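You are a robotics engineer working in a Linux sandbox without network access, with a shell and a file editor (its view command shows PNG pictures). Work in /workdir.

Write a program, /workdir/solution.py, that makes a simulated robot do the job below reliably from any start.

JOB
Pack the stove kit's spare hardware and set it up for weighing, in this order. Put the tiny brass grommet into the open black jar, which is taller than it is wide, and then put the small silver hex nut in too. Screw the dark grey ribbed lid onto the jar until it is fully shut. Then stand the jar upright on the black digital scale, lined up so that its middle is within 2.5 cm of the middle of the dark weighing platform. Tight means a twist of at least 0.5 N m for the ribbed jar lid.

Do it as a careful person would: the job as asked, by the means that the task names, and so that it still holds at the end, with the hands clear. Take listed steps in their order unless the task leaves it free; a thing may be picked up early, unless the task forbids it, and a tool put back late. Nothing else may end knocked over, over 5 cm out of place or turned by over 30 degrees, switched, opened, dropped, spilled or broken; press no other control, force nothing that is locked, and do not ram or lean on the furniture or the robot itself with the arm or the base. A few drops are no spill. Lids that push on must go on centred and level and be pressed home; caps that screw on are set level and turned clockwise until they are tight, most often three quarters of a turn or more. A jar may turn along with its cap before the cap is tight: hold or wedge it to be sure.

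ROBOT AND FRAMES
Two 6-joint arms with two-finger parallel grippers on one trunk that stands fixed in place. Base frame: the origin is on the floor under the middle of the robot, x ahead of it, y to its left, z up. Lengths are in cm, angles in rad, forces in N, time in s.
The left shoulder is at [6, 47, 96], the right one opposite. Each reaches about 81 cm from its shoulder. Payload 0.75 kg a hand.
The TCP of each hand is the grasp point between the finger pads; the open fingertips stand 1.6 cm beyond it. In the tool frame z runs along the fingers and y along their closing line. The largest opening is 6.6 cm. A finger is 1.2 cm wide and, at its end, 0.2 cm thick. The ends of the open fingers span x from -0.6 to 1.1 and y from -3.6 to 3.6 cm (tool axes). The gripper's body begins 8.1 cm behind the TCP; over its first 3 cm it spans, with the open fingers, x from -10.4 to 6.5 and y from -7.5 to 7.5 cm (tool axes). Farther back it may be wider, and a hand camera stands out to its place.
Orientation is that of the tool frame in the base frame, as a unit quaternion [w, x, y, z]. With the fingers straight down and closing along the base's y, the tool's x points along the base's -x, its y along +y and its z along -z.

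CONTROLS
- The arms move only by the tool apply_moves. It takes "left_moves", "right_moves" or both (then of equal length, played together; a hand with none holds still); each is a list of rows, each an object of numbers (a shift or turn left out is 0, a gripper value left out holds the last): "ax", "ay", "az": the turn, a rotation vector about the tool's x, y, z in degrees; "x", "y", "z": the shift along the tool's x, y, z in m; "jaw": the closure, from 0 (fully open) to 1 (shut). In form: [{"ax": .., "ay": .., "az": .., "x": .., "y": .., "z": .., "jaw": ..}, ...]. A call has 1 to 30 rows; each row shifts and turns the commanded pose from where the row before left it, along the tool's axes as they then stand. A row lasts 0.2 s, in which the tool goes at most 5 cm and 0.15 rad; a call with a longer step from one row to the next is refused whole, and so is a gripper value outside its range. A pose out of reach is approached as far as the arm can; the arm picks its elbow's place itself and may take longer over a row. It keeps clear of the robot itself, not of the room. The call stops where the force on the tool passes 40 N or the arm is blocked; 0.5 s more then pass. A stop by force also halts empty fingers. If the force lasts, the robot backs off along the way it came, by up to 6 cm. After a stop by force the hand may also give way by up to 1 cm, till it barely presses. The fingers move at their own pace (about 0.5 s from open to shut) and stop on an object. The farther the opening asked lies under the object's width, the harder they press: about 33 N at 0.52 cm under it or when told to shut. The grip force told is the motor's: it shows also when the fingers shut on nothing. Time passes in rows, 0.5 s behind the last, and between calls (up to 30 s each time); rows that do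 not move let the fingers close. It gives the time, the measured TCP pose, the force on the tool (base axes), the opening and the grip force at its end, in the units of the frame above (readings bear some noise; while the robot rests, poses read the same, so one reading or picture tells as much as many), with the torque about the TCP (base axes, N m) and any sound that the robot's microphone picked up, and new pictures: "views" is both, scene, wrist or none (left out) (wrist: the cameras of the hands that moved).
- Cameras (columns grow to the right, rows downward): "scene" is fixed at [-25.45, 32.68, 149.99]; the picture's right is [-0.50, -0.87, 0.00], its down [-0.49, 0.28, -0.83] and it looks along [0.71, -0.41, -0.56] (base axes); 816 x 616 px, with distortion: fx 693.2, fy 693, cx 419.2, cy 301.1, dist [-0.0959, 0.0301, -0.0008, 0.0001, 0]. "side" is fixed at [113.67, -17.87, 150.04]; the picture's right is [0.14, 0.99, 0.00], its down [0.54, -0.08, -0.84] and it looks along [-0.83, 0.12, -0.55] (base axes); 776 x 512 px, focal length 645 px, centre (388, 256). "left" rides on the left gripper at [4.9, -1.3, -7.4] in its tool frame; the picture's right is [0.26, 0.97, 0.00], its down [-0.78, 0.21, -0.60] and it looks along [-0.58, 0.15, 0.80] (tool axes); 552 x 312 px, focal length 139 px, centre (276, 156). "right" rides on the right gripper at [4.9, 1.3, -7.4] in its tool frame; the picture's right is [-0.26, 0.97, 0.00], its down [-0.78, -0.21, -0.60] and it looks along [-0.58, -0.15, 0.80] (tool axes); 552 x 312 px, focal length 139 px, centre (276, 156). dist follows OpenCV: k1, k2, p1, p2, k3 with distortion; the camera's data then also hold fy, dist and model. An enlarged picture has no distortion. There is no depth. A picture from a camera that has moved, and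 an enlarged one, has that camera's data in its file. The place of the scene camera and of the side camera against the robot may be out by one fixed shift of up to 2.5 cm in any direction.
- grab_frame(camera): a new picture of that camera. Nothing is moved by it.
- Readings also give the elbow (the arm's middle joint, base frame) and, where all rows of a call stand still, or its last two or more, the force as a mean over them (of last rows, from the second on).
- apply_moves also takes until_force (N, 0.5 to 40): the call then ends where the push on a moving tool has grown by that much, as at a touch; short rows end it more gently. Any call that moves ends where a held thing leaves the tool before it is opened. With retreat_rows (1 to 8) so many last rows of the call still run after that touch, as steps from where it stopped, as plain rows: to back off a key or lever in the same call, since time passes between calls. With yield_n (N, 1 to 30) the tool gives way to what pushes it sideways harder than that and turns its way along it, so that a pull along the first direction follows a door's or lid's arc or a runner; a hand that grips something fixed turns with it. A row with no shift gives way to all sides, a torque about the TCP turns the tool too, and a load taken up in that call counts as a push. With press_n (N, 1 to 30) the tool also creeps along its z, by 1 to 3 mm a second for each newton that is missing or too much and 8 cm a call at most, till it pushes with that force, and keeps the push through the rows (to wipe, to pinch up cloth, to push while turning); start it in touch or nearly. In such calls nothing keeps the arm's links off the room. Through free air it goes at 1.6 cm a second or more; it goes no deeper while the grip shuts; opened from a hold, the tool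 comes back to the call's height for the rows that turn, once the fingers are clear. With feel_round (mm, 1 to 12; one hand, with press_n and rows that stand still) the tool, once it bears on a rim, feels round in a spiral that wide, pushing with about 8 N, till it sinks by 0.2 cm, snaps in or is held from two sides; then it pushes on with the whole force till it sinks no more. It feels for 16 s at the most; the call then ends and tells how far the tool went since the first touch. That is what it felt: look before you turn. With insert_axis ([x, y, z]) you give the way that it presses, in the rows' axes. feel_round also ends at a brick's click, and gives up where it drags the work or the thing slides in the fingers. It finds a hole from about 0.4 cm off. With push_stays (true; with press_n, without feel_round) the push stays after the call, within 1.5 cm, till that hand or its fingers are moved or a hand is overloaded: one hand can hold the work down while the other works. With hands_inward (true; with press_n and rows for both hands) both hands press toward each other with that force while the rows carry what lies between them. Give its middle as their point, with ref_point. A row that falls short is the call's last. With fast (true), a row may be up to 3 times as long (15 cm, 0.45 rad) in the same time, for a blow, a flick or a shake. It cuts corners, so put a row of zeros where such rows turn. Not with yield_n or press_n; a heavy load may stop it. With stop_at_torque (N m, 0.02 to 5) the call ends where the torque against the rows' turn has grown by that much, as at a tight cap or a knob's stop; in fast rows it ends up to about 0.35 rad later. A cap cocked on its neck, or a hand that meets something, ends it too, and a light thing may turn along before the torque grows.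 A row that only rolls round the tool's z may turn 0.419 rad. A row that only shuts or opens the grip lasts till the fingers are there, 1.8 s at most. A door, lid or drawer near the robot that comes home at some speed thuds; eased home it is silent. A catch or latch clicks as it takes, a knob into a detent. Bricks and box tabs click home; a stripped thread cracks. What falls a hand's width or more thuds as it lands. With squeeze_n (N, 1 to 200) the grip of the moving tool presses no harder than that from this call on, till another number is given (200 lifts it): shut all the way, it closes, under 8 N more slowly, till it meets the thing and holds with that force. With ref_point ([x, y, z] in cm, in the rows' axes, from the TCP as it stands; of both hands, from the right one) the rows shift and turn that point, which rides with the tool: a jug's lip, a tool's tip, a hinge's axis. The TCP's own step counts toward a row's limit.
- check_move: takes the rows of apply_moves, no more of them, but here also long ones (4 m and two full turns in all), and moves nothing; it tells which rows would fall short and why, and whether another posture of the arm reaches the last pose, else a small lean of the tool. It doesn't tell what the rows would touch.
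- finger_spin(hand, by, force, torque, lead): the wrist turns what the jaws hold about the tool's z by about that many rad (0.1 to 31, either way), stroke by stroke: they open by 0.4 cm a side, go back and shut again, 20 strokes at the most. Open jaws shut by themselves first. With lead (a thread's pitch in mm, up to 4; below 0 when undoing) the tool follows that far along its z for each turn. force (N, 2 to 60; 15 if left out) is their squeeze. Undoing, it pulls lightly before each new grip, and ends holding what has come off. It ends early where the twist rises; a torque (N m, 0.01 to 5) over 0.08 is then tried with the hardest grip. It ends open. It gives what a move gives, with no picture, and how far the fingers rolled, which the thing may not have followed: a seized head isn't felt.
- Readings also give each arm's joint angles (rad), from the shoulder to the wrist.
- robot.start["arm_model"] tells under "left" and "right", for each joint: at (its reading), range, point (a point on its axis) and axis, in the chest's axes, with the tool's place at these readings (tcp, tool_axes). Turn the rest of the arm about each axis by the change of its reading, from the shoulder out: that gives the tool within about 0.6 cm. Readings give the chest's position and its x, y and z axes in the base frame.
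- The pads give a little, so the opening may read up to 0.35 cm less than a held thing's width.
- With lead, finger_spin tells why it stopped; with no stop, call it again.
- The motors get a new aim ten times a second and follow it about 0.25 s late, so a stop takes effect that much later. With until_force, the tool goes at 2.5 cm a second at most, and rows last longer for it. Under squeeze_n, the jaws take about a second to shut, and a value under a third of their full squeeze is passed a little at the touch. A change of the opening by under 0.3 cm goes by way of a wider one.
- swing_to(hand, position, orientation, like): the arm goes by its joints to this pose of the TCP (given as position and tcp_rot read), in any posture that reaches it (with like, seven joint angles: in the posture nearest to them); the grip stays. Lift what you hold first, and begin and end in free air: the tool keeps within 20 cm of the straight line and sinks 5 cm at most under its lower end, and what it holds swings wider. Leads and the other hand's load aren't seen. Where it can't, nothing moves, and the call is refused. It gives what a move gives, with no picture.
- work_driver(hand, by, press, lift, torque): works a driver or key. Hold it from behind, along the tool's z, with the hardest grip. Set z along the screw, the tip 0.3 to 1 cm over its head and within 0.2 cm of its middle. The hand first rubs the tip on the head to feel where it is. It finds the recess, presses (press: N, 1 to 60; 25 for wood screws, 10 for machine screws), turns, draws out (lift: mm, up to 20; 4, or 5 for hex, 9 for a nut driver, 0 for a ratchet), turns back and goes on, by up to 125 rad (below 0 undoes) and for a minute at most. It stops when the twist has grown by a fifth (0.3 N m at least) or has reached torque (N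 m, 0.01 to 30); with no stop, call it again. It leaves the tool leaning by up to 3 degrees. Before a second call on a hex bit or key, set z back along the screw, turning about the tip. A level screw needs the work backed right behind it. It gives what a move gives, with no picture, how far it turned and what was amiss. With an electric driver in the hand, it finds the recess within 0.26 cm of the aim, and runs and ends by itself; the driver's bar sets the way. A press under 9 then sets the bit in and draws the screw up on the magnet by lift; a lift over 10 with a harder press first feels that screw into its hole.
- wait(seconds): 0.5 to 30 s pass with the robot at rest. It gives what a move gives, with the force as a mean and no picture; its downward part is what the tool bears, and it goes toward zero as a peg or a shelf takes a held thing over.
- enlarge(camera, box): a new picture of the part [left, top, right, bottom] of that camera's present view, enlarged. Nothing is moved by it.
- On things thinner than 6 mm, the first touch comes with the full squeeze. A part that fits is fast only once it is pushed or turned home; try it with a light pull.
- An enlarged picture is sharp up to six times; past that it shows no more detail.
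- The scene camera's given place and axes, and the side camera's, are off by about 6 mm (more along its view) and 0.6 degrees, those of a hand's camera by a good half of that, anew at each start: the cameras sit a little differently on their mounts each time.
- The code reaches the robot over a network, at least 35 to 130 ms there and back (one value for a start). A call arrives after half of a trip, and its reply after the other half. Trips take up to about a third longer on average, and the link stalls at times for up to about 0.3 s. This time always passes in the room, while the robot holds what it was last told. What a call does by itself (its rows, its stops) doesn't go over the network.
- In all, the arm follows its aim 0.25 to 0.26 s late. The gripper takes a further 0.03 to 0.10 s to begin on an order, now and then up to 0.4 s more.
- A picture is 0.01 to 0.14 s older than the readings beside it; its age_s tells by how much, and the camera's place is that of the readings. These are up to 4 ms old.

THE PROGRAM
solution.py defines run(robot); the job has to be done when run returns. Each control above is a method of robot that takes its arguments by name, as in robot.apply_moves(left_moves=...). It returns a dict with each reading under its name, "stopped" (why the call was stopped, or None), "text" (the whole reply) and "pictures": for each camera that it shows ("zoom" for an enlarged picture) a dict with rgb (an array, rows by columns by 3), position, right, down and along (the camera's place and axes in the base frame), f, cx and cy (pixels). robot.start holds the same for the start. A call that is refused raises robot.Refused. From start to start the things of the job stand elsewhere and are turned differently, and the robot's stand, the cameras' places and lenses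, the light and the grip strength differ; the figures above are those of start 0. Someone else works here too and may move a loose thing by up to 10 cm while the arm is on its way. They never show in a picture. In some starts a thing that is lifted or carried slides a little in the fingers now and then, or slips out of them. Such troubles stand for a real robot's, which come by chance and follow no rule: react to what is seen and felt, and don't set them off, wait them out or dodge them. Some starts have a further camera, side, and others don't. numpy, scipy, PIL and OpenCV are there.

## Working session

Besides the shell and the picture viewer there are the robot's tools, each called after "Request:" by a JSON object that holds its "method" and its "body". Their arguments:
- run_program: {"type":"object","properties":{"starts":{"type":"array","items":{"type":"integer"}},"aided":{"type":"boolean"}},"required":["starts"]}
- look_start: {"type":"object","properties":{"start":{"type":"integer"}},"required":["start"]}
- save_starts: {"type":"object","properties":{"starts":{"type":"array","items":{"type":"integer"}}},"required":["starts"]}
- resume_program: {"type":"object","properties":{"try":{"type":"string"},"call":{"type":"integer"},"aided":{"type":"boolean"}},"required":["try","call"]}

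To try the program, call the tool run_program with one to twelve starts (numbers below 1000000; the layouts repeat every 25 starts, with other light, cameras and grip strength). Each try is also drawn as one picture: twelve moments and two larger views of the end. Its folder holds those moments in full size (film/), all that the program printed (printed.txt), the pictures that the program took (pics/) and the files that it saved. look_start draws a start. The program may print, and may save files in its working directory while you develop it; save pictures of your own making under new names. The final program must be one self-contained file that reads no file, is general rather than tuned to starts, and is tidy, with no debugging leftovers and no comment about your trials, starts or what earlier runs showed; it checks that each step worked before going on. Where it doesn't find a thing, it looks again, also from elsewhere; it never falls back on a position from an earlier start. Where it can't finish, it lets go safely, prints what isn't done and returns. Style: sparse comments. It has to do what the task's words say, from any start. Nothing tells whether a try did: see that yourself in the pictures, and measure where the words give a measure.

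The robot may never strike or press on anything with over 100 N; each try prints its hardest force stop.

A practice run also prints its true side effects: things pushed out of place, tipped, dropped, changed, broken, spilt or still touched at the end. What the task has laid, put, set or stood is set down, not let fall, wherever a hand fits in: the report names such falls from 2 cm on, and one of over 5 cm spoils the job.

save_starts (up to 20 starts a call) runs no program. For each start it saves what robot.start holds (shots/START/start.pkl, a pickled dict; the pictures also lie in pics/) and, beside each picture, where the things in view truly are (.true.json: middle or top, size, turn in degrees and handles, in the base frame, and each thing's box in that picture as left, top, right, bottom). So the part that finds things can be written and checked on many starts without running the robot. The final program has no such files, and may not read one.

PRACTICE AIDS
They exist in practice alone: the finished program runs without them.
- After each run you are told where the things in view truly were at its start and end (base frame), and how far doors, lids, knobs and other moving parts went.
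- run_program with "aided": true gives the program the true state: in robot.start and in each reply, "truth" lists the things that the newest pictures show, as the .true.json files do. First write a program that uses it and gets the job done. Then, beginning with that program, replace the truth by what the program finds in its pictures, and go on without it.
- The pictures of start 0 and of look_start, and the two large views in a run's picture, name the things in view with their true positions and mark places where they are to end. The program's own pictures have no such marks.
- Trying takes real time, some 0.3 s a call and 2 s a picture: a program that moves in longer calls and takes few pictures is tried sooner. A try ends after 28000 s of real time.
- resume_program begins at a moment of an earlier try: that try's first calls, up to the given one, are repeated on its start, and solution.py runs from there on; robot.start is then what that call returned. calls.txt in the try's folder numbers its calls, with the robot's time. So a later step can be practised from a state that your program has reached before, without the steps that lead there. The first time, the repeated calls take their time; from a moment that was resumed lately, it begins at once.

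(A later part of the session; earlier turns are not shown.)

```bash
cd /workdir && ls && wc -l src/*.py dev.py solution.py && cat src/a_base.py src/b_arm.py
```

```text
__pycache__
an1.py
an2.py
an3.py
an4.py
an5.py
dev.py
kin.py
mont.py
pics
reg.py
runs
shots
solution.py
src
start0
tab.py
tab2.py
v
   59 src/a_base.py
  200 src/b_arm.py
  160 src/c_cal.py
   24 dev.py
   27 solution.py
  470 total
"""Packs a grommet and a nut into a jar, screws the lid on and stands the jar on the scale.

Lengths are in cm and angles in rad. The arms are first calibrated on the grain of the bench,
so that every later pose is a true one rather than one read from the motors.
"""
import cv2
import numpy as np

BENCH_GUESS = 86.0
UP = np.array([0.0, 0.0, 1.0])
DOWN = np.diag([-1.0, 1.0, -1.0])
REAL_JOINTS = [0, 1, 3, 4, 5, 6]
OPEN = 6.6
TIP = np.array([0.2, 0.0, 1.6])


class Trouble(Exception):
    """A step did not work."""


def rot(vector):
    return cv2.Rodrigues(np.array(vector, float))[0]


def rotvec(matrix):
    sine = np.array([matrix[2, 1] - matrix[1, 2], matrix[0, 2] - matrix[2, 0], matrix[1, 0] - matrix[0, 1]]) / 2
    size = np.linalg.norm(sine)
    return sine * (np.arctan2(size, (np.trace(matrix) - 1) / 2) / size if size > 1e-9 else 1)


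def squared_up(matrix):
    u, _, vt = np.linalg.svd(matrix)
    return u @ vt


def wrap(angle):
    return (angle + np.pi) % (2 * np.pi) - np.pi


def heading(angle):
    return np.array([np.cos(angle), np.sin(angle), 0.0])


def gap(a, b):
    return float(np.hypot(a[0] - b[0], a[1] - b[1]))


def facing(yaw, tilt=0.0, toward=None):
    """Fingers down, the camera looking along yaw, then swung up by tilt toward a heading."""
    return rot(np.cross(heading(yaw if toward is None else toward), UP) * tilt) @ rot(UP * yaw) @ DOWN


def swing_and_yaw(R):
    axis = np.cross(-UP, R[:, 2])
    swing = axis * np.arctan2(np.linalg.norm(axis), -R[2, 2]) / max(np.linalg.norm(axis), 1e-9)
    level = rot(-swing) @ R @ DOWN
    return swing, np.arctan2(level[1, 0], level[0, 0])


class Link:
    """The robot and its newest readings."""

    def __init__(self, robot):
        self.robot = robot
        self.readings = robot.start

    def call(self, control, **arguments):
        try:
            reply = getattr(self.robot, control)(**arguments)
        except self.robot.Refused as refusal:
            raise Trouble(f"{control} was refused: {refusal}") from None
        if "left_position" in reply:
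            self.readings = reply
        return reply


class Arm:
    """One arm: its kinematics, their calibration, and moves that allow for the play in its joints."""

    # Spread of: six joint zeros, sag of shoulder, elbow and wrist, camera shift, camera turn.
    SPREAD = np.array([0.025, 0.01, 0.01, 0.06, 0.04, 0.05] + [0.008] * 3 + [0.4] * 3 + [0.005] * 3)
    SAGGING = [1, 2, 4]

    def __init__(self, link, name):
        self.link, self.name = link, name
        start = link.readings
        model = start["arm_model"][name]
        chest = np.array(start["chest position"], float)
        self.zero, self.limits, self.axes, self.points = (
            np.array(model[key], float)[REAL_JOINTS] for key in ("at", "range", "axis", "point"))
        self.axes /= np.linalg.norm(self.axes, axis=1, keepdims=True)
        self.points += chest
        self.tool = np.array(model["tcp"]) + chest, squared_up(np.array(model["tool_axes"]).T)
        self.shoulder = self.points[1]
        self.side = np.sign(self.shoulder[1])
        self.hand_length = np.linalg.norm(self.tool[0] - self.points[4])
        self.fix = np.zeros(len(self.SPREAD))
        self.width = OPEN
        self.sent = self.chain(self.joints)[:2]
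        self.aim, self.way = self.joints, np.zeros(6)
        self.learnt = np.zeros((6, 2))
        self.doubt = np.array([np.diag([0.01, 0.005]) ** 2] * 6)

    def read(self, what):
        return np.array(self.link.readings[f"{self.name}_{what}"], float)

    @property
    def joints(self):
        return self.read("joint angles")[REAL_JOINTS]

    @property
    def opening(self):
        return float(self.read("gripper_width"))

    @property
    def pose(self):
        return self.true(self.joints)[:2]

    def chain(self, q):
        R, shift, axes, points = np.eye(3), np.zeros(3), [], []
        for axis, point, angle in zip(self.axes, self.points, q - self.zero):
            axes.append(R @ axis)
            points.append(R @ point + shift)
            turn = rot(axis * angle)
            shift, R = shift + R @ (point - turn @ point), R @ turn
        p, axes = R @ self.tool[0] + shift, np.array(axes)
        return p, R @ self.tool[1], np.vstack([np.cross(axes, p - np.array(points)).T, axes.T])

    def levers(self, q):
        return self.chain(q)[2][2, self.SAGGING] / 30

    def true(self, q):
        bent = q + self.fix[:6]
        bent[self.SAGGING] += self.fix[6:9] * self.levers(q)
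        return self.chain(bent)

    def solve(self, p, R, q):
        weight = np.array([1, 1, 1, 20, 20, 20])
        for _ in range(60):
            at, axes, J = self.true(q)
            error = np.r_[p - at, rotvec(R @ axes.T)] * weight
            if np.abs(error).max() < 0.003:
                break
            J = J * weight[:, None]
            step = np.linalg.solve(J.T @ J + 0.3 * np.eye(6), J.T @ error)
            q = q + step * min(1, 0.3 / np.abs(step).max())
        if np.abs(error).max() > 0.15 or (q < self.limits[:, 0] + 0.03).any() or (q > self.limits[:, 1] - 0.03).any():
            raise Trouble(f"the {self.name} arm can't reach {np.round(p, 1)}")
        return q

    def bearing(self, p):
        return np.arctan2(p[1] - self.shoulder[1], p[0] - self.shoulder[0])

    def stretch(self, p, R):
        return np.linalg.norm(p - self.hand_length * R[:, 2] - self.shoulder)

    def lean_for(self, p, limit=57.5):
        """The least outward tilt of the fingers with which p is in easy reach, or None."""
        for tilt in np.arange(0, 1.1, 0.05):
            if self.stretch(p, facing(self.bearing(p), tilt)) <= limit:
                return tilt
        return None

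    def play(self, q, way):
        """How far the motors' aim has to lead joints that move this way."""
        out = gap(self.chain(q)[0] - self.hand_length * self.chain(q)[1][:, 2], self.shoulder)
        middle = np.array([0, 0.003 - 0.00055 * out, -0.005, 0, 0, 0]) + self.learnt[:, 0]
        half = np.array([0.003, 0.00042 * out, 0.008, 0.003, 0.004, 0.003]) + self.learnt[:, 1]
        return middle + way * np.maximum(half, 0.001)

    def learn(self, travel):
        miss = self.aim - self.joints
        for j in np.flatnonzero(self.way):
            self.doubt[j] += np.diag([1e-6 + (0.01 * travel) ** 2, (0.003 * travel) ** 2])
            h = np.array([1, self.way[j]])
            gain = self.doubt[j] @ h / (h @ self.doubt[j] @ h + 0.002 ** 2)
            self.learnt[j] += gain * np.clip(miss[j], -0.04, 0.04)
            self.doubt[j] -= np.outer(gain, h @ self.doubt[j])

    def rows_to(self, p, R):
        start, axes = self.sent
        turn = rotvec(axes.T @ R)
        count = int(max(np.linalg.norm(p - start) / 4.8, np.linalg.norm(turn) / 0.145)) + 1
        self.sent = p, R
        shifts = [(axes @ rot(turn * i / count)).T @ (p - start) / count / 100 for i in range(count)]
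        return [dict(zip(("x", "y", "z", "ax", "ay", "az"), map(float, np.r_[shift, np.degrees(turn) / count])))
                for shift in shifts]

    def send(self, rows, **options):
        """Plays rows; tells whether they ran in full."""
        for i in range(0, len(rows), 30):
            reply = self.link.call("apply_moves", **{self.name + "_moves": rows[i:i + 30]}, **options)
            if reply["stopped"] or any("out of reach" in key for key in reply):
                self.resume()
                return False
        return True

    def resume(self):
        """Takes the present posture as the aim, after something else has set the motors' aim."""
        self.aim, self.way = self.joints, np.zeros(6)
        self.sent = self.chain(self.aim + self.play(self.aim, self.way))[:2]
        self.doubt[:, 0, 0] += 0.015 ** 2

    def route(self, goals, pace):
        """Postures along straight lines through the goals; the wrist never rolls past its stop."""
        q, postures = self.aim, []
        a, A = self.true(q)[:2]
        for b, B in goals:
            (swing_a, yaw_a), (swing_b, yaw_b) = swing_and_yaw(A), swing_and_yaw(B)
            yaw_a, yaw_b = (self.bearing(p) + wrap(yaw - self.bearing(p)) for p, yaw in ((a, yaw_a), (b, yaw_b)))
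            turn = np.hypot(np.linalg.norm(swing_b - swing_a), yaw_b - yaw_a)
            count = int(max(np.linalg.norm(b - a) / pace, turn / 0.12)) + 1
            for t in np.arange(1, count + 1) / count:
                R = rot(swing_a + t * (swing_b - swing_a)) @ facing(yaw_a + t * (yaw_b - yaw_a))
                q = self.solve(a + t * (b - a), R, q)
                postures.append(q)
            a, A = b, B
        return postures

    def follow(self, postures, free=True, **options):
        rows, travel = [], 0.0
        for q in postures:
            step = q - self.aim
            self.way = np.where(np.abs(step) > 0.0007, np.sign(step), self.way)
            self.aim, travel = q, travel + np.abs(step[:5]).max()
            rows += self.rows_to(*self.chain(q + self.play(q, self.way))[:2])
        done = self.send(rows + [{}], **options)
        if done and free:
            self.learn(travel)
        return done

    def move(self, *goals, pace=3.5, free=True):
        if not self.follow(self.route(goals, pace), free):
            raise Trouble(f"the {self.name} arm was stopped on its way")

    def miss(self):
        (p, R), (goal, axes) = self.pose, self.true(self.aim)[:2]
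        return goal - p, np.linalg.norm(rotvec(axes @ R.T))

    def settle(self, within=0.15, tries=6):
        """Nudges the joints that friction has left off their aim."""
        for _ in range(tries):
            shift, turn = self.miss()
            if np.hypot(*shift[:2]) < within and abs(shift[2]) < 1.5 * within and turn < 0.1 * within:
                return True
            off = self.aim - self.joints
            effect = np.abs(off) * np.array([45, 45, 35, 20, 20, 6])
            self.way = np.where(effect > min(0.5 * within, 0.6 * effect.max()), np.sign(off), 0)
            if not self.send(self.rows_to(*self.chain(self.aim + self.play(self.aim, self.way))[:2]) + [{}]):
                raise Trouble(f"the {self.name} arm was stopped on its way")
            self.learn(0)
        return False

    def jaws(self, width, squeeze=200):
        self.width = width
        self.send([{"jaw": float(np.clip(1 - width / OPEN, 0, 1))}, {}], squeeze_n=squeeze)
        return self.opening
```

```bash
cd /workdir && cat src/c_cal.py dev.py solution.py
```

```text
class Shot:
    """A picture of a hand's camera, with the camera's calibrated place."""

    def __init__(self, arm, picture):
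        self.arm, self.joints, self.opening = arm, arm.joints, arm.opening
        f, cx, cy = picture["f"], picture["cx"], picture["cy"]
        self.K = np.array([[f, 0, cx - 0.5], [0, picture.get("fy", f), cy - 0.5], [0, 0, 1]])
        self.rgb = np.ascontiguousarray(picture["rgb"])
        if "dist" in picture:
            self.rgb = cv2.undistort(self.rgb, self.K, np.array(picture["dist"], float))
        p, R, _ = arm.chain(self.joints)
        axes = squared_up(np.array([picture["right"], picture["down"], picture["along"]], float).T)
        self.mount = R.T @ (np.array(picture["position"]) - p), R.T @ axes
        self.slack = np.zeros(6)
        self.place()

    def place(self):
        p, R, self.J = self.arm.true(self.joints)
        self.tool = p + self.slack[:3], rot(self.slack[3:]) @ R
        self.p = self.tool[0] + self.tool[1] @ (self.mount[0] + self.arm.fix[9:12])
        self.R = self.tool[1] @ rot(self.arm.fix[12:]) @ self.mount[1]

    def sensitivity(self):
        """The camera's shift and turn by the arm's calibration values and by the shot's own slack."""
        carry = np.eye(6)
        carry[:3, 3:] = np.cross(np.eye(3), self.p - self.tool[0]).T
        by_joint = carry @ self.J
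        by_sag = by_joint[:, Arm.SAGGING] * self.arm.levers(self.joints)
        return np.hstack([by_joint, by_sag, np.kron(np.eye(2), self.tool[1])]), carry

    def pixels(self, points):
        v = (np.asarray(points) - self.p) @ self.R @ self.K.T
        return v[..., :2] / np.maximum(v[..., 2:], 1e-3)

    def flat(self, image, corner, size, cell, z):
        """The image laid onto the level plane at z (rows along x), and its pixels per cm there."""
        H = self.K @ self.R.T @ np.array([[0, cell, corner[0] - self.p[0]], [cell, 0, corner[1] - self.p[1]],
                                          [0, 0, z - self.p[2]]])
        laid = cv2.warpPerspective(image, H, size[::-1], flags=cv2.INTER_LINEAR | cv2.WARP_INVERSE_MAP)
        i, j = np.mgrid[:size[0], :size[1]]
        depth = H[2, 0] * j + H[2, 1] * i + H[2, 2]
        detail = np.sqrt(abs(np.linalg.det(H)) / np.maximum(depth, 1) ** 3) / cell * (depth > 1)
        laid[depth <= 1] = 0
        return laid, detail


def blur(image, sigma):
    return cv2.GaussianBlur(image, (0, 0), sigma)


class Calibration:
    """Fits both arms' errors and the bench's height so that the grain lines up in all shots."""

    CORNER, CELL, SIZE = np.array([14.0, -55.0]), 0.125, (400, 960)
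    SLACK = np.array([0.04] * 3 + [0.0015] * 3)

    def __init__(self, arms):
        self.arms, self.shots, self.z = arms, [], BENCH_GUESS

    def grain(self, shot):
        laid, detail = shot.flat(blur(shot.rgb.astype(np.float32) + 2, 0.5), self.CORNER, self.SIZE, self.CELL, self.z)
        laid = np.maximum(laid, 1)
        light, soft = np.log(laid.sum(2)), np.log(blur(laid, 1))
        red, warm = soft[..., 0] - soft[..., 1], soft[..., 0] - soft[..., 2]
        usable = (detail > 2.2) & (light > 4.3)
        wood = usable & (red > 0.15) & (red < 0.7)
        if wood.sum() > 200:
            off = [a - np.median(a[wood]) for a in (red, warm, light)]
            wood = usable & (abs(off[0]) < 0.16) & (abs(off[1]) < 0.22) & (abs(off[2] + 0.1) < 0.6)
        mask = cv2.erode(wood.astype(np.uint8), np.ones((7, 7))).astype(np.float32)

        def mean(image, sigma):
            return blur(image * mask, sigma) / (blur(mask, sigma) + 1e-4)

        band = mean(light, 1) - mean(light, 4)
        return (np.clip(band / np.sqrt(mean(band * band, 6) + 1e-5), -2.5, 2.5) * mask).astype(np.float32), mask

    def matches(self, first, second, reach, half, step):
        """Patches of one grain map found in another: both places and a weight matrix for each."""
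        (F, M), (G, N) = first, (np.pad(a, reach) for a in second)
        shared = cv2.blur(M * cv2.dilate(second[1], np.ones((reach, reach))), (2 * half, 2 * half))
        found = []
        for i, j in np.argwhere(shared[half:-half:step, half:-half:step] > 0.5) * step:
            here, there = np.s_[i:i + 2 * half, j:j + 2 * half], np.s_[i:i + 2 * (half + reach), j:j + 2 * (half + reach)]
            f, g = F[here], G[there]
            cross, own, other = (cv2.matchTemplate(a, b, cv2.TM_CCORR)
                                 for a, b in ((g, f), (N[there], f * f), (g * g, M[here])))
            score = cross / np.sqrt((np.maximum(own, 0) + 20) * (np.maximum(other, 0) + 20))
            a, b = np.unravel_index(score.argmax(), score.shape)
            if score[a, b] < 0.45 or min(a, b) < 1 or max(a, b) >= 2 * reach:
                continue
            k = score[a - 1:a + 2, b - 1:b + 2].astype(float)
            twist = (k[2, 2] + k[0, 0] - k[0, 2] - k[2, 0]) / 4
            peak = -np.array([[k[2, 1] + k[0, 1] - 2 * k[1, 1], twist], [twist, k[1, 2] + k[1, 0] - 2 * k[1, 1]]])
            if np.linalg.eigvalsh(peak)[0] < 0.003:
                continue
            fine = np.linalg.solve(peak, [k[2, 1] - k[0, 1], k[1, 2] - k[1, 0]]) / 2
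            if np.abs(fine).max() > 1:
                continue
            energy, index = f * f * N[there][a:a + 2 * half, b:b + 2 * half], np.arange(2 * half)
            middle = np.array([i, j]) + np.array([energy.sum(1) @ index, energy.sum(0) @ index]) / energy.sum()
            spot = self.CORNER + middle * self.CELL
            weight = np.linalg.cholesky(peak * 20 / (1.1 - k[1, 1])).T / self.CELL
            found.append(np.r_[spot, self.z, spot + (np.array([a, b]) - reach + fine) * self.CELL, self.z, weight.ravel()])
        return np.array(found)

    def on_bench(self, shot, rays):
        d = rays @ shot.R.T
        v = d * (self.z - shot.p[2]) / d[:, 2:]
        by_shift = np.concatenate([np.broadcast_to(np.eye(2), (len(d), 2, 2)), -d[:, :2, None] / d[:, 2:, None]], 2)
        by_turn = by_shift @ np.stack([np.cross(axis, v) for axis in np.eye(3)], 2)
        return (shot.p + v)[:, :2], np.concatenate([by_shift, by_turn], 2)

    def adjust(self, ties, loose):
        count, own = len(self.shots), len(Arm.SPREAD)
        spread = np.r_[1.0, Arm.SPREAD, Arm.SPREAD, np.tile(self.SLACK, count)]
        for tolerance in np.geomspace(loose, 1.5, 10):
            H, g, fits = np.zeros((6 * count, 6 * count)), np.zeros(6 * count), np.zeros(count)
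            for i, j, rays_i, rays_j, weight, span in ties:
                (a, Ja), (b, Jb) = self.on_bench(self.shots[i], rays_i), self.on_bench(self.shots[j], rays_j)
                height = self.shots[i].p[2] + self.shots[j].p[2] - 2 * self.z
                J = np.concatenate([Ja, -Jb], 2)
                J[:, :, [2, 8]] -= (a - b)[..., None] / height
                error, J = (weight @ (a - b)[..., None])[..., 0] * span / height, weight @ J * span / height
                size = (error ** 2).sum(1)
                trusted = (J * (0.3 / (1 + size / tolerance ** 2) ** 2)[:, None, None]).reshape(-1, 12)
                index = np.r_[6 * i:6 * i + 6, 6 * j:6 * j + 6]
                H[np.ix_(index, index)] += trusted.T @ J.reshape(-1, 12)
                g[index] += trusted.T @ error.ravel()
                fits[[i, j]] += (size < 2).sum()
            A = np.zeros((6 * count, len(spread)))
            A[2::6, 0] = -1
            for i, shot in enumerate(self.shots):
                at, slack = 1 + own * self.arms.index(shot.arm), 1 + 2 * own + 6 * i
                A[6 * i:6 * i + 6, at:at + own], A[6 * i:6 * i + 6, slack:slack + 6] = shot.sensitivity()
            x = np.concatenate([[self.z - BENCH_GUESS], *(arm.fix for arm in self.arms), *(s.slack for s in self.shots)])
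            x -= np.linalg.solve(A.T @ H @ A + np.diag(spread ** -2), A.T @ g + x / spread ** 2)
            self.z = BENCH_GUESS + x[0]
            for arm, values in zip(self.arms, x[1:1 + 2 * own].reshape(2, own)):
                arm.fix = values
            for shot, values in zip(self.shots, x[1 + 2 * own:].reshape(count, 6)):
                shot.slack = values
                shot.place()
        return fits

    def fit(self):
        """Tells whether the shots of both arms agree well."""
        for reach, half, step, loose in ((32, 28, 36, 60), (10, 20, 28, 15), (4, 20, 20, 3)):
            grains, ties = [self.grain(shot) for shot in self.shots], []
            for i, a in enumerate(self.shots):
                for j, b in enumerate(self.shots[:i]):
                    found = self.matches(grains[i], grains[j], reach, half, step)
                    if len(found) >= 4:
                        ties.append((i, j, (found[:, :3] - a.p) @ a.R, (found[:, 3:6] - b.p) @ b.R,
                                     found[:, 6:].reshape(-1, 2, 2), a.p[2] + b.p[2] - 2 * self.z))
            fits = self.adjust(ties, loose)
        good = [shot.arm for shot, count in zip(self.shots, fits) if count > 100]
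        return all(good.count(arm) >= 5 for arm in self.arms)


import pickle,time,sys,glob,numpy as np,traceback
np.set_printoptions(precision=2,suppress=True,linewidth=220)
def load(d='/workdir/src'):
    import types
    m=types.ModuleType('core');sys.modules['core']=m
    src=''.join(open(f).read() for f in sorted(glob.glob(d+'/*.py')))
    exec(compile(src,'core_all.py','exec'),m.__dict__);m.SRC=src;return m
class Spy:
    def __init__(s,robot):
        s._r=robot;s.start=robot.start;s.Refused=robot.Refused;s.log=[];s.out=open('out.txt','w',buffering=1)
    def note(s,*a): print('#',*[round(x,3) if isinstance(x,float) else x for x in a],file=s.out)
    def __getattr__(s,n):
        def f(**k):
            try: r=getattr(s._r,n)(**k)
            except s.Refused as e: print('REFUSED',n,e,file=s.out);raise
            s.log.append(dict(n=n,k=k,r=r))
            h='left' if 'left_moves' in k or k.get('hand')=='left' else 'right'
            if 'left_position' in r:
                ex=[l for l in r['text'].split('\n') if not l.startswith(('left_','right_','chest','time_s','left joints','right joints'))]
                o={a:b for a,b in k.items() if 'moves' not in a and a not in('position','orientation','like','hand')}
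                print(len(s.log),r['time_s'],n[:5],h[0],len(k.get(h+'_moves',[])),o or '',r[h+'_position'],'F',r[h+'_ft_force'],'M',r[h+'_moment'][2],'w',r[h+'_gripper_width'],r[h+'_grip_force'],*ex,file=s.out)
            return r
        return f
    def save(s,**extra): pickle.dump((s.start,s.log,extra),open('log.pkl','wb'))
import sys; sys.path.insert(0,'/workdir')
import dev; C=dev.load(); from core import *
import time
def run(robot):
    spy=dev.Spy(robot);L=Link(spy);arms=[Arm(L,'left'),Arm(L,'right')];cal=Calibration(arms)
    def park(a):
        p=np.array([26,36*a.side,110.]);a.move((p,facing(a.bearing(p))))
    def shot(a): return Shot(a,L.call('grab_frame',camera=a.name)['pictures'][a.name])
    try:
        for a in arms: park(a);a.jaws(0)
        for a in arms:
            for x,y,z,t,ro in ((38,32,110,.1,0),(43,16,110,.25,0),(50,10,104,.8,0),(35,3,104,.15,0),(32,12,102,0,1.7),(32,24,108,0,2.8),(28,26,100,-.15,.3),(34,20,102,0,-1.7)):
                p=np.array([x,(y if a.side>0 else y*.8)*a.side,z*1.]);b=a.bearing(p)
                a.move((p,facing(b+ro*a.side,t,b)));spy.note('miss',*a.miss());cal.shots.append(shot(a))
            park(a)
        t=time.time();spy.note(cal.fit(),time.time()-t,cal.z)
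        for a in arms: spy.note(np.degrees(a.fix[:9]),a.fix[9:12],np.degrees(a.fix[12:]))
        for a in arms:
            p=np.array([33,26*a.side,100.]);R=facing(a.bearing(p))
            a.move((p,R));spy.note('miss',*a.miss());spy.note(a.settle(.1),*a.miss())
            for w in (0,3,6.6):
                a.jaws(w);L.call('enlarge',camera=a.name,box=[184,80,368,184]);shot(a)
            for d in ([0,0,-2],[0,0,-2],[3,0,0],[0,3,0],[0,0,3],[.3,0,0],[0,.3,0],[0,0,-.5]):
                p=p+d;a.move((p,R),pace=1.5);spy.note('miss',*a.miss());n=len(spy.log);spy.note('settled',a.settle(.1),len(spy.log)-n,*a.miss())
            spy.note(a.learnt.T*1000)
            park(a)
    finally: spy.save(fix=[a.fix for a in arms],z=cal.z)
```

```bash
cd /workdir && ls runs runs/007_start0 runs/007_start0/pics && cat runs/007_start0/out.txt | cut -c1-220 | head -70 && cat shots/0/pics/*left*.true.json | head -c 3000; ls shots/0 shots/0/pics; cat mont.py
```

```text
runs:
003_start0
004_start0
004_start2
004_start7
005_start3
006_start6
007_start0
007_start15
007_start17
007_start9

runs/007_start0:
calls.txt
film
film.png
log.pkl
out.txt
pics
printed.txt
solution.py

runs/007_start0/pics:
000_left.json
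000_left.png
000_right.json
000_right.png
000_scene.json
000_scene.png
000_side.json
000_side.png
007_left.json
007_left.png
009_left.json
009_left.png
012_left.json
012_left.png
014_left.json
014_left.png
017_left.json
017_left.png
019_left.json
019_left.png
022_left.json
022_left.png
024_left.json
024_left.png
028_right.json
028_right.png
030_right.json
030_right.png
033_right.json
033_right.png
035_right.json
035_right.png
038_right.json
038_right.png
040_right.json
040_right.png
043_right.json
043_right.png
045_right.json
045_right.png
052_zoom.json
052_zoom.png
053_left.json
053_left.png
055_zoom.json
055_zoom.png
056_left.json
056_left.png
058_zoom.json
058_zoom.png
059_left.json
059_left.png
084_zoom.json
084_zoom.png
085_right.json
085_right.png
088_zoom.json
088_zoom.png
089_right.json
089_right.png
091_zoom.json
091_zoom.png
092_right.json
092_right.png
1 1.8 apply l 6  [25.98, 35.99, 110.22] F [9.6, -4.5, 8.2] M 0.04 w 6.61 0.0
2 3.6 apply l 2 {'squeeze_n': 200} [25.92, 35.98, 110.25] F [8.6, -5.1, 6.0] M 0.0 w 0.02 26.4
3 5.4 apply r 6  [26.05, -35.97, 109.91] F [6.0, 1.4, 7.9] M 0.05 w 6.61 0.1
4 6.8 apply r 2 {'squeeze_n': 200} [26.07, -36.02, 109.89] F [3.0, 1.0, 5.0] M 0.04 w 0.0 24.9
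5 8.3 apply l 5  [37.94, 32.01, 110.16] F [-11.2, 4.4, -6.7] M -0.01 w 0.02 26.2
# miss [ 0.04  0.   -0.21] 0.01
7 10.2 apply l 6  [43.05, 15.94, 110.14] F [-14.2, 12.5, -11.0] M 0.03 w 0.02 25.5
# miss [-0.06  0.09 -0.14] 0.007
9 12.1 apply l 6  [49.71, 10.12, 103.8] F [2.0, -0.8, 6.1] M 0.01 w 0.02 25.7
# miss [ 0.27 -0.15  0.17] 0.012
11 14.2 apply l 7  [35.26, 3.0, 103.87] F [-12.8, 19.6, -9.4] M 0.02 w 0.02 26.0
# miss [-0.23  0.04  0.12] 0.01
13 18.1 apply l 16  [31.95, 11.91, 102.31] F [10.3, -14.0, 1.3] M -0.02 w 0.02 26.1
# miss [ 0.07  0.05 -0.26] 0.008
15 21.2 apply l 12  [31.92, 24.0, 107.85] F [10.7, -10.7, 4.3] M -0.03 w 0.02 25.2
# miss [ 0.11 -0.03  0.15] 0.004
17 26.5 apply l 23  [28.02, 25.8, 99.92] F [1.9, 0.6, 5.6] M 0.02 w 0.02 26.0
# miss [0.02 0.19 0.11] 0.007
19 30.8 apply l 18  [33.97, 20.07, 102.15] F [-9.6, 10.2, -4.3] M 0.04 w 0.02 25.8
# miss [-0.02 -0.08 -0.17] 0.005
21 35.1 apply l 18  [26.13, 35.85, 109.86] F [9.0, -6.3, 5.6] M -0.04 w 0.02 25.4
22 36.9 apply r 6  [37.88, -25.67, 110.26] F [-10.8, -8.9, -7.6] M -0.05 w 0.0 24.9
# miss [ 0.1   0.07 -0.27] 0.013
24 38.6 apply r 5  [42.83, -12.71, 110.28] F [-15.7, -16.3, -11.6] M 0.0 w 0.0 25.7
# miss [ 0.15 -0.07 -0.22] 0.007
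26 40.5 apply r 6  [49.86, -8.25, 103.97] F [0.5, 2.4, 6.4] M -0.03 w 0.0 25.0
# miss [0.16 0.24 0.08] 0.012
28 42.5 apply r 7  [35.25, -2.16, 103.74] F [-13.3, -22.4, -11.1] M 0.03 w 0.0 25.0
# miss [-0.2  -0.25  0.23] 0.009
30 46.4 apply r 16  [32.08, -9.47, 102.05] F [12.1, 18.6, 3.2] M 0.05 w 0.0 25.8
# miss [-0.07 -0.15  0.01] 0.008
32 49.5 apply r 12  [31.97, -19.28, 107.98] F [11.3, 13.2, 5.0] M 0.04 w 0.0 25.5
# miss [0.03 0.06 0.03] 0.004
34 54.8 apply r 23  [28.04, -20.95, 100.0] F [3.5, 2.2, 6.1] M -0.01 w 0.0 25.3
# miss [-0.02  0.15 -0.03] 0.008
36 59.1 apply r 18  [33.84, -15.99, 101.91] F [-10.7, -11.2, -4.3] M -0.07 w 0.0 25.5
# miss [ 0.16 -0.01  0.13] 0.005
38 63.5 apply r 18  [25.98, -35.8, 110.06] F [9.4, 6.8, 6.3] M 0.03 w 0.0 25.4
# True 41.25 86.177
# [-0.73 -0.1  -0.33  2.09 -0.13  1.44  0.15 -0.28  0.02] [ 0.26  0.22 -0.21] [-0.25  0.18 -0.02]
# [-0.03 -0.07  0.26  0.18 -0.02  1.69 -0.1   0.25  0.03] [ 0.35  0.31 -0.48] [ 0.26 -0.06  0.  ]
39 86.4 apply l 6  [33.09, 26.43, 99.85] F [-9.3, 7.4, -3.2] M 0.01 w 0.02 25.4
# miss [ 0.09 -0.2  -0.04] 0.002
40 87.4 apply l 2  [33.17, 26.23, 99.94] F [-8.8, 7.9, -5.7] M 0.01 w 0.02 25.8
# True [-0.06  0.   -0.11] 0.004
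41 88.4 apply l 2 {'squeeze_n': 200} [33.19, 26.21, 99.95] F [-8.8, 8.4, -3.5] M -0.01 w 0.02 25.8
44 89.7 apply l 2 {'squeeze_n': 200} [33.27, 26.14, 99.88] F [-8.4, 8.2, -4.1] M 0.0 w 3.01 0.1
47 91.1 apply l 2 {'squeeze_n': 200} [33.25, 26.13, 99.9] F [-7.2, 5.8, -3.3] M -0.04 w 6.59 0.0
50 92.5 apply l 3  [33.07, 26.24, 97.78] F [1.8, -0.8, 5.8] M -0.01 w 6.59 0.1
# miss [ 0.03 -0.03  0.05] 0.003
# settled True 0 [ 0.03 -0.03  0.05] 0.003
51 93.6 apply l 3  [33.06, 26.21, 95.85] F [1.7, 0.1, 5.7] M 0.04 w 6.59 0.0
# miss [ 0.05 -0.    0.02] 0.003
# settled True 0 [ 0.05 -0.    0.02] 0.003
52 95.0 apply l 4  [36.13, 26.17, 95.93] F [-11.3, 7.4, -3.6] M 0.08 w 6.59 0.1
# miss [-0.04  0.08 -0.15] 0.002
# settled True 0 [-0.04  0.08 -0.15] 0.002
53 96.2 apply l 3  [36.09, 29.17, 95.89] F [13.5, -8.5, 1.4] M 0.06 w 6.59 0.1
# miss [-0.07  0.11 -0.09] 0.005
54 97.2 apply l 2  [35.95, 29.28, 95.7] F [6.6, -6.3, 3.5] M 0.07 w 6.59 0.0
55 98.2 apply l 2  [36.15, 29.2, 95.79] F [-11.6, 6.3, -2.8] M 0.04 w 6.59 0.0
56 99.2 apply l 2  [36.04, 29.24, 96.04] F [8.2, -5.1, -4.3] M 0.01 w 6.59 0.1
57 100.2 apply l 2  [36.13, 29.33, 95.8] F [-7.2, 3.6, -0.9] M 0.03 w 6.59 0.2
58 101.2 apply l 2  [36.01, 29.24, 95.91] F [6.0, -1.9, -4.8] M 0.01 w 6.59 0.0
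# settled True 5 [ 0.04  0.02 -0.11] 0.003
59 102.3 apply l 3  [36.13, 29.2, 99.0] F [1.2, -1.9, -6.8] M 0.0 w 6.59 0.0
# miss [-0.06  0.07 -0.23] 0.006
60 103.3 apply l 2  [36.06, 29.36, 98.76] F [6.3, -5.4, 4.7] M 0.01 w 6.59 0.0
61 104.3 apply l 2  [36.0, 29.23, 98.77] F [-2.0, 1.6, -3.6] M 0.0 w 6.59 0.0
# settled True 2 [0.03 0.02 0.03] 0.002
{"time_s": 0.0, "things": [{"name": "brass grommet", "centre": [42.5, 33.2, 86.4], "size": [1.4, 1.3, 0.7], "yaw": 156.0, "tilt": 0, "foot_top_z": [86.0, 86.7]}, {"name": "black parts jar", "centre": [34.4, 13.9, 89.8], "size": [5.6, 5.6, 7.6], "yaw": 111.0, "tilt": 0, "foot_top_z": [86.0, 93.6], "box": [150, 43, 205, 82]}, {"name": "nut", "centre": [34.9, 3.6, 86.4], "size": [1.9, 1.6, 0.8], "yaw": 108.0, "tilt": 0, "foot_top_z": [86.0, 86.8], "box": [129, 42, 142, 53]}, {"name": "scale platform", "top": [62.2, 14.0, 87.8], "size": [10.4, 10.4], "yaw": -90.0}, {"name": "shallow black cup", "centre": [52.8, 31.6, 87.1], "size": [5.6, 5.6, 1.9], "yaw": -90.0, "tilt": 0, "foot_top_z": [86.2, 88.1], "box": [246, 147, 266, 166]}, {"name": "scale power button", "centre": [54.2, 18.3, 87.6], "handles": [[54.2, 18.3, 87.9]], "moves": "slides", "axis": [0.0, 0.0, -1.0], "now": -0.0, "shut_open": [0.0, 0.2]}, {"name": "aluminium pot", "centre": [61.1, 31.3, 89.1], "size": [6.8, 7.8, 5.9], "yaw": -90.0, "tilt": 0, "foot_top_z": [86.2, 92.0], "box": [237, 165, 261, 194]}, {"name": "aluminium heat sheet", "centre": [59.4, 38.0, 86.1], "size": [37.1, 23.8, 0.2], "yaw": -90.0, "tilt": 0, "foot_top_z": [86.0, 86.2], "box": [219, 130, 319, 197]}, {"name": "scale tare button", "centre": [54.2, 9.7, 87.6], "handles": [[54.2, 9.7, 87.9]], "moves": "slides", "axis": [0.0, 0.0, -1.0], "now": -0.0, "shut_open": [0.0, 0.2]}, {"name": "ribbed jar lid",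 "centre": [43.0, 3.0, 86.8], "size": [5.6, 5.6, 1.7], "yaw": -90.0, "tilt": 0, "foot_top_z": [86.0, 87.7], "box": [123, 76, 157, 105]}, {"name": "sponge", "centre": [54.0, -31.5, 87.6], "corners": [[58.7, -28.9, 86.3], [49.8, -28.1, 86.3], [49.3, -34.1, 86.3], [58.2, -34.9, 87.7]], "top_z": 89.2, "box": [0, 84, 21, 120]}, {"name": "small mesh pot stand", "centre": [63.9, 41.8, 88.0], "size": [7.1, 5.6, 3.7], "yaw": -62.0, "tilt": 0, "foot_top_z": [86.2, 89.8], "box": [269, 181, 289, 200]}, {"name": "black digital scale", "centre": [60.0, 14.0, 86.9], "size": [12.5, 17.0, 1.8], "yaw": -90.0, "tilt": 0, "foot_top_z": [86.0, 87.8], "box": [200, 148, 218, 184]}, {"name": "thermometer probe", "centre": [75.6, 27.2, 98.1], "size": [1.0, 1.0, 23.6], "yaw": -90.0, "tilt": 7, "foot_top_z": [86.3, 109.9], "box": [212, 212, 228, 280]}]}shots/0:
pics
start.pkl

shots/0/pics:
000_left.json
000_left.png
000_left.true.json
000_right.json
000_right.png
000_right.true.json
000_scene.json
000_scene.png
000_scene.true.json
000_side.json
000_side.png
000_side.true.json
import cv2,sys,numpy as np
def mont(files,out,cols=3,w=660):
    ims=[]
    for f in files:
        im=cv2.imread(f) if isinstance(f,str) else f
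        im=cv2.resize(im,(w,int(im.shape[0]*w/im.shape[1])),interpolation=cv2.INTER_AREA if im.shape[1]>w else cv2.INTER_CUBIC)
        if isinstance(f,str): cv2.putText(im,f[-32:],(5,15),0,.5,(0,255,255),1)
        ims.append(im)
    h=max(i.shape[0] for i in ims)
    ims=[cv2.copyMakeBorder(i,0,h-i.shape[0],0,0,0) for i in ims]
    while len(ims)%cols: ims.append(np.zeros_like(ims[0]))
    cv2.imwrite(out,np.vstack([np.hstack(ims[i:i+cols]) for i in range(0,len(ims),cols)]))
if __name__=='__main__':
    mont(sys.argv[4:],sys.argv[1],int(sys.argv[2]),int(sys.argv[3]))
```

```bash
cd /workdir && python3 mont.py v/a.png 3 660 runs/007_start0/pics/05[2-9]_*.png runs/007_start0/pics/08[4-9]_*.png runs/007_start0/pics/09[12]_*.png
```

```text
(no output)
```

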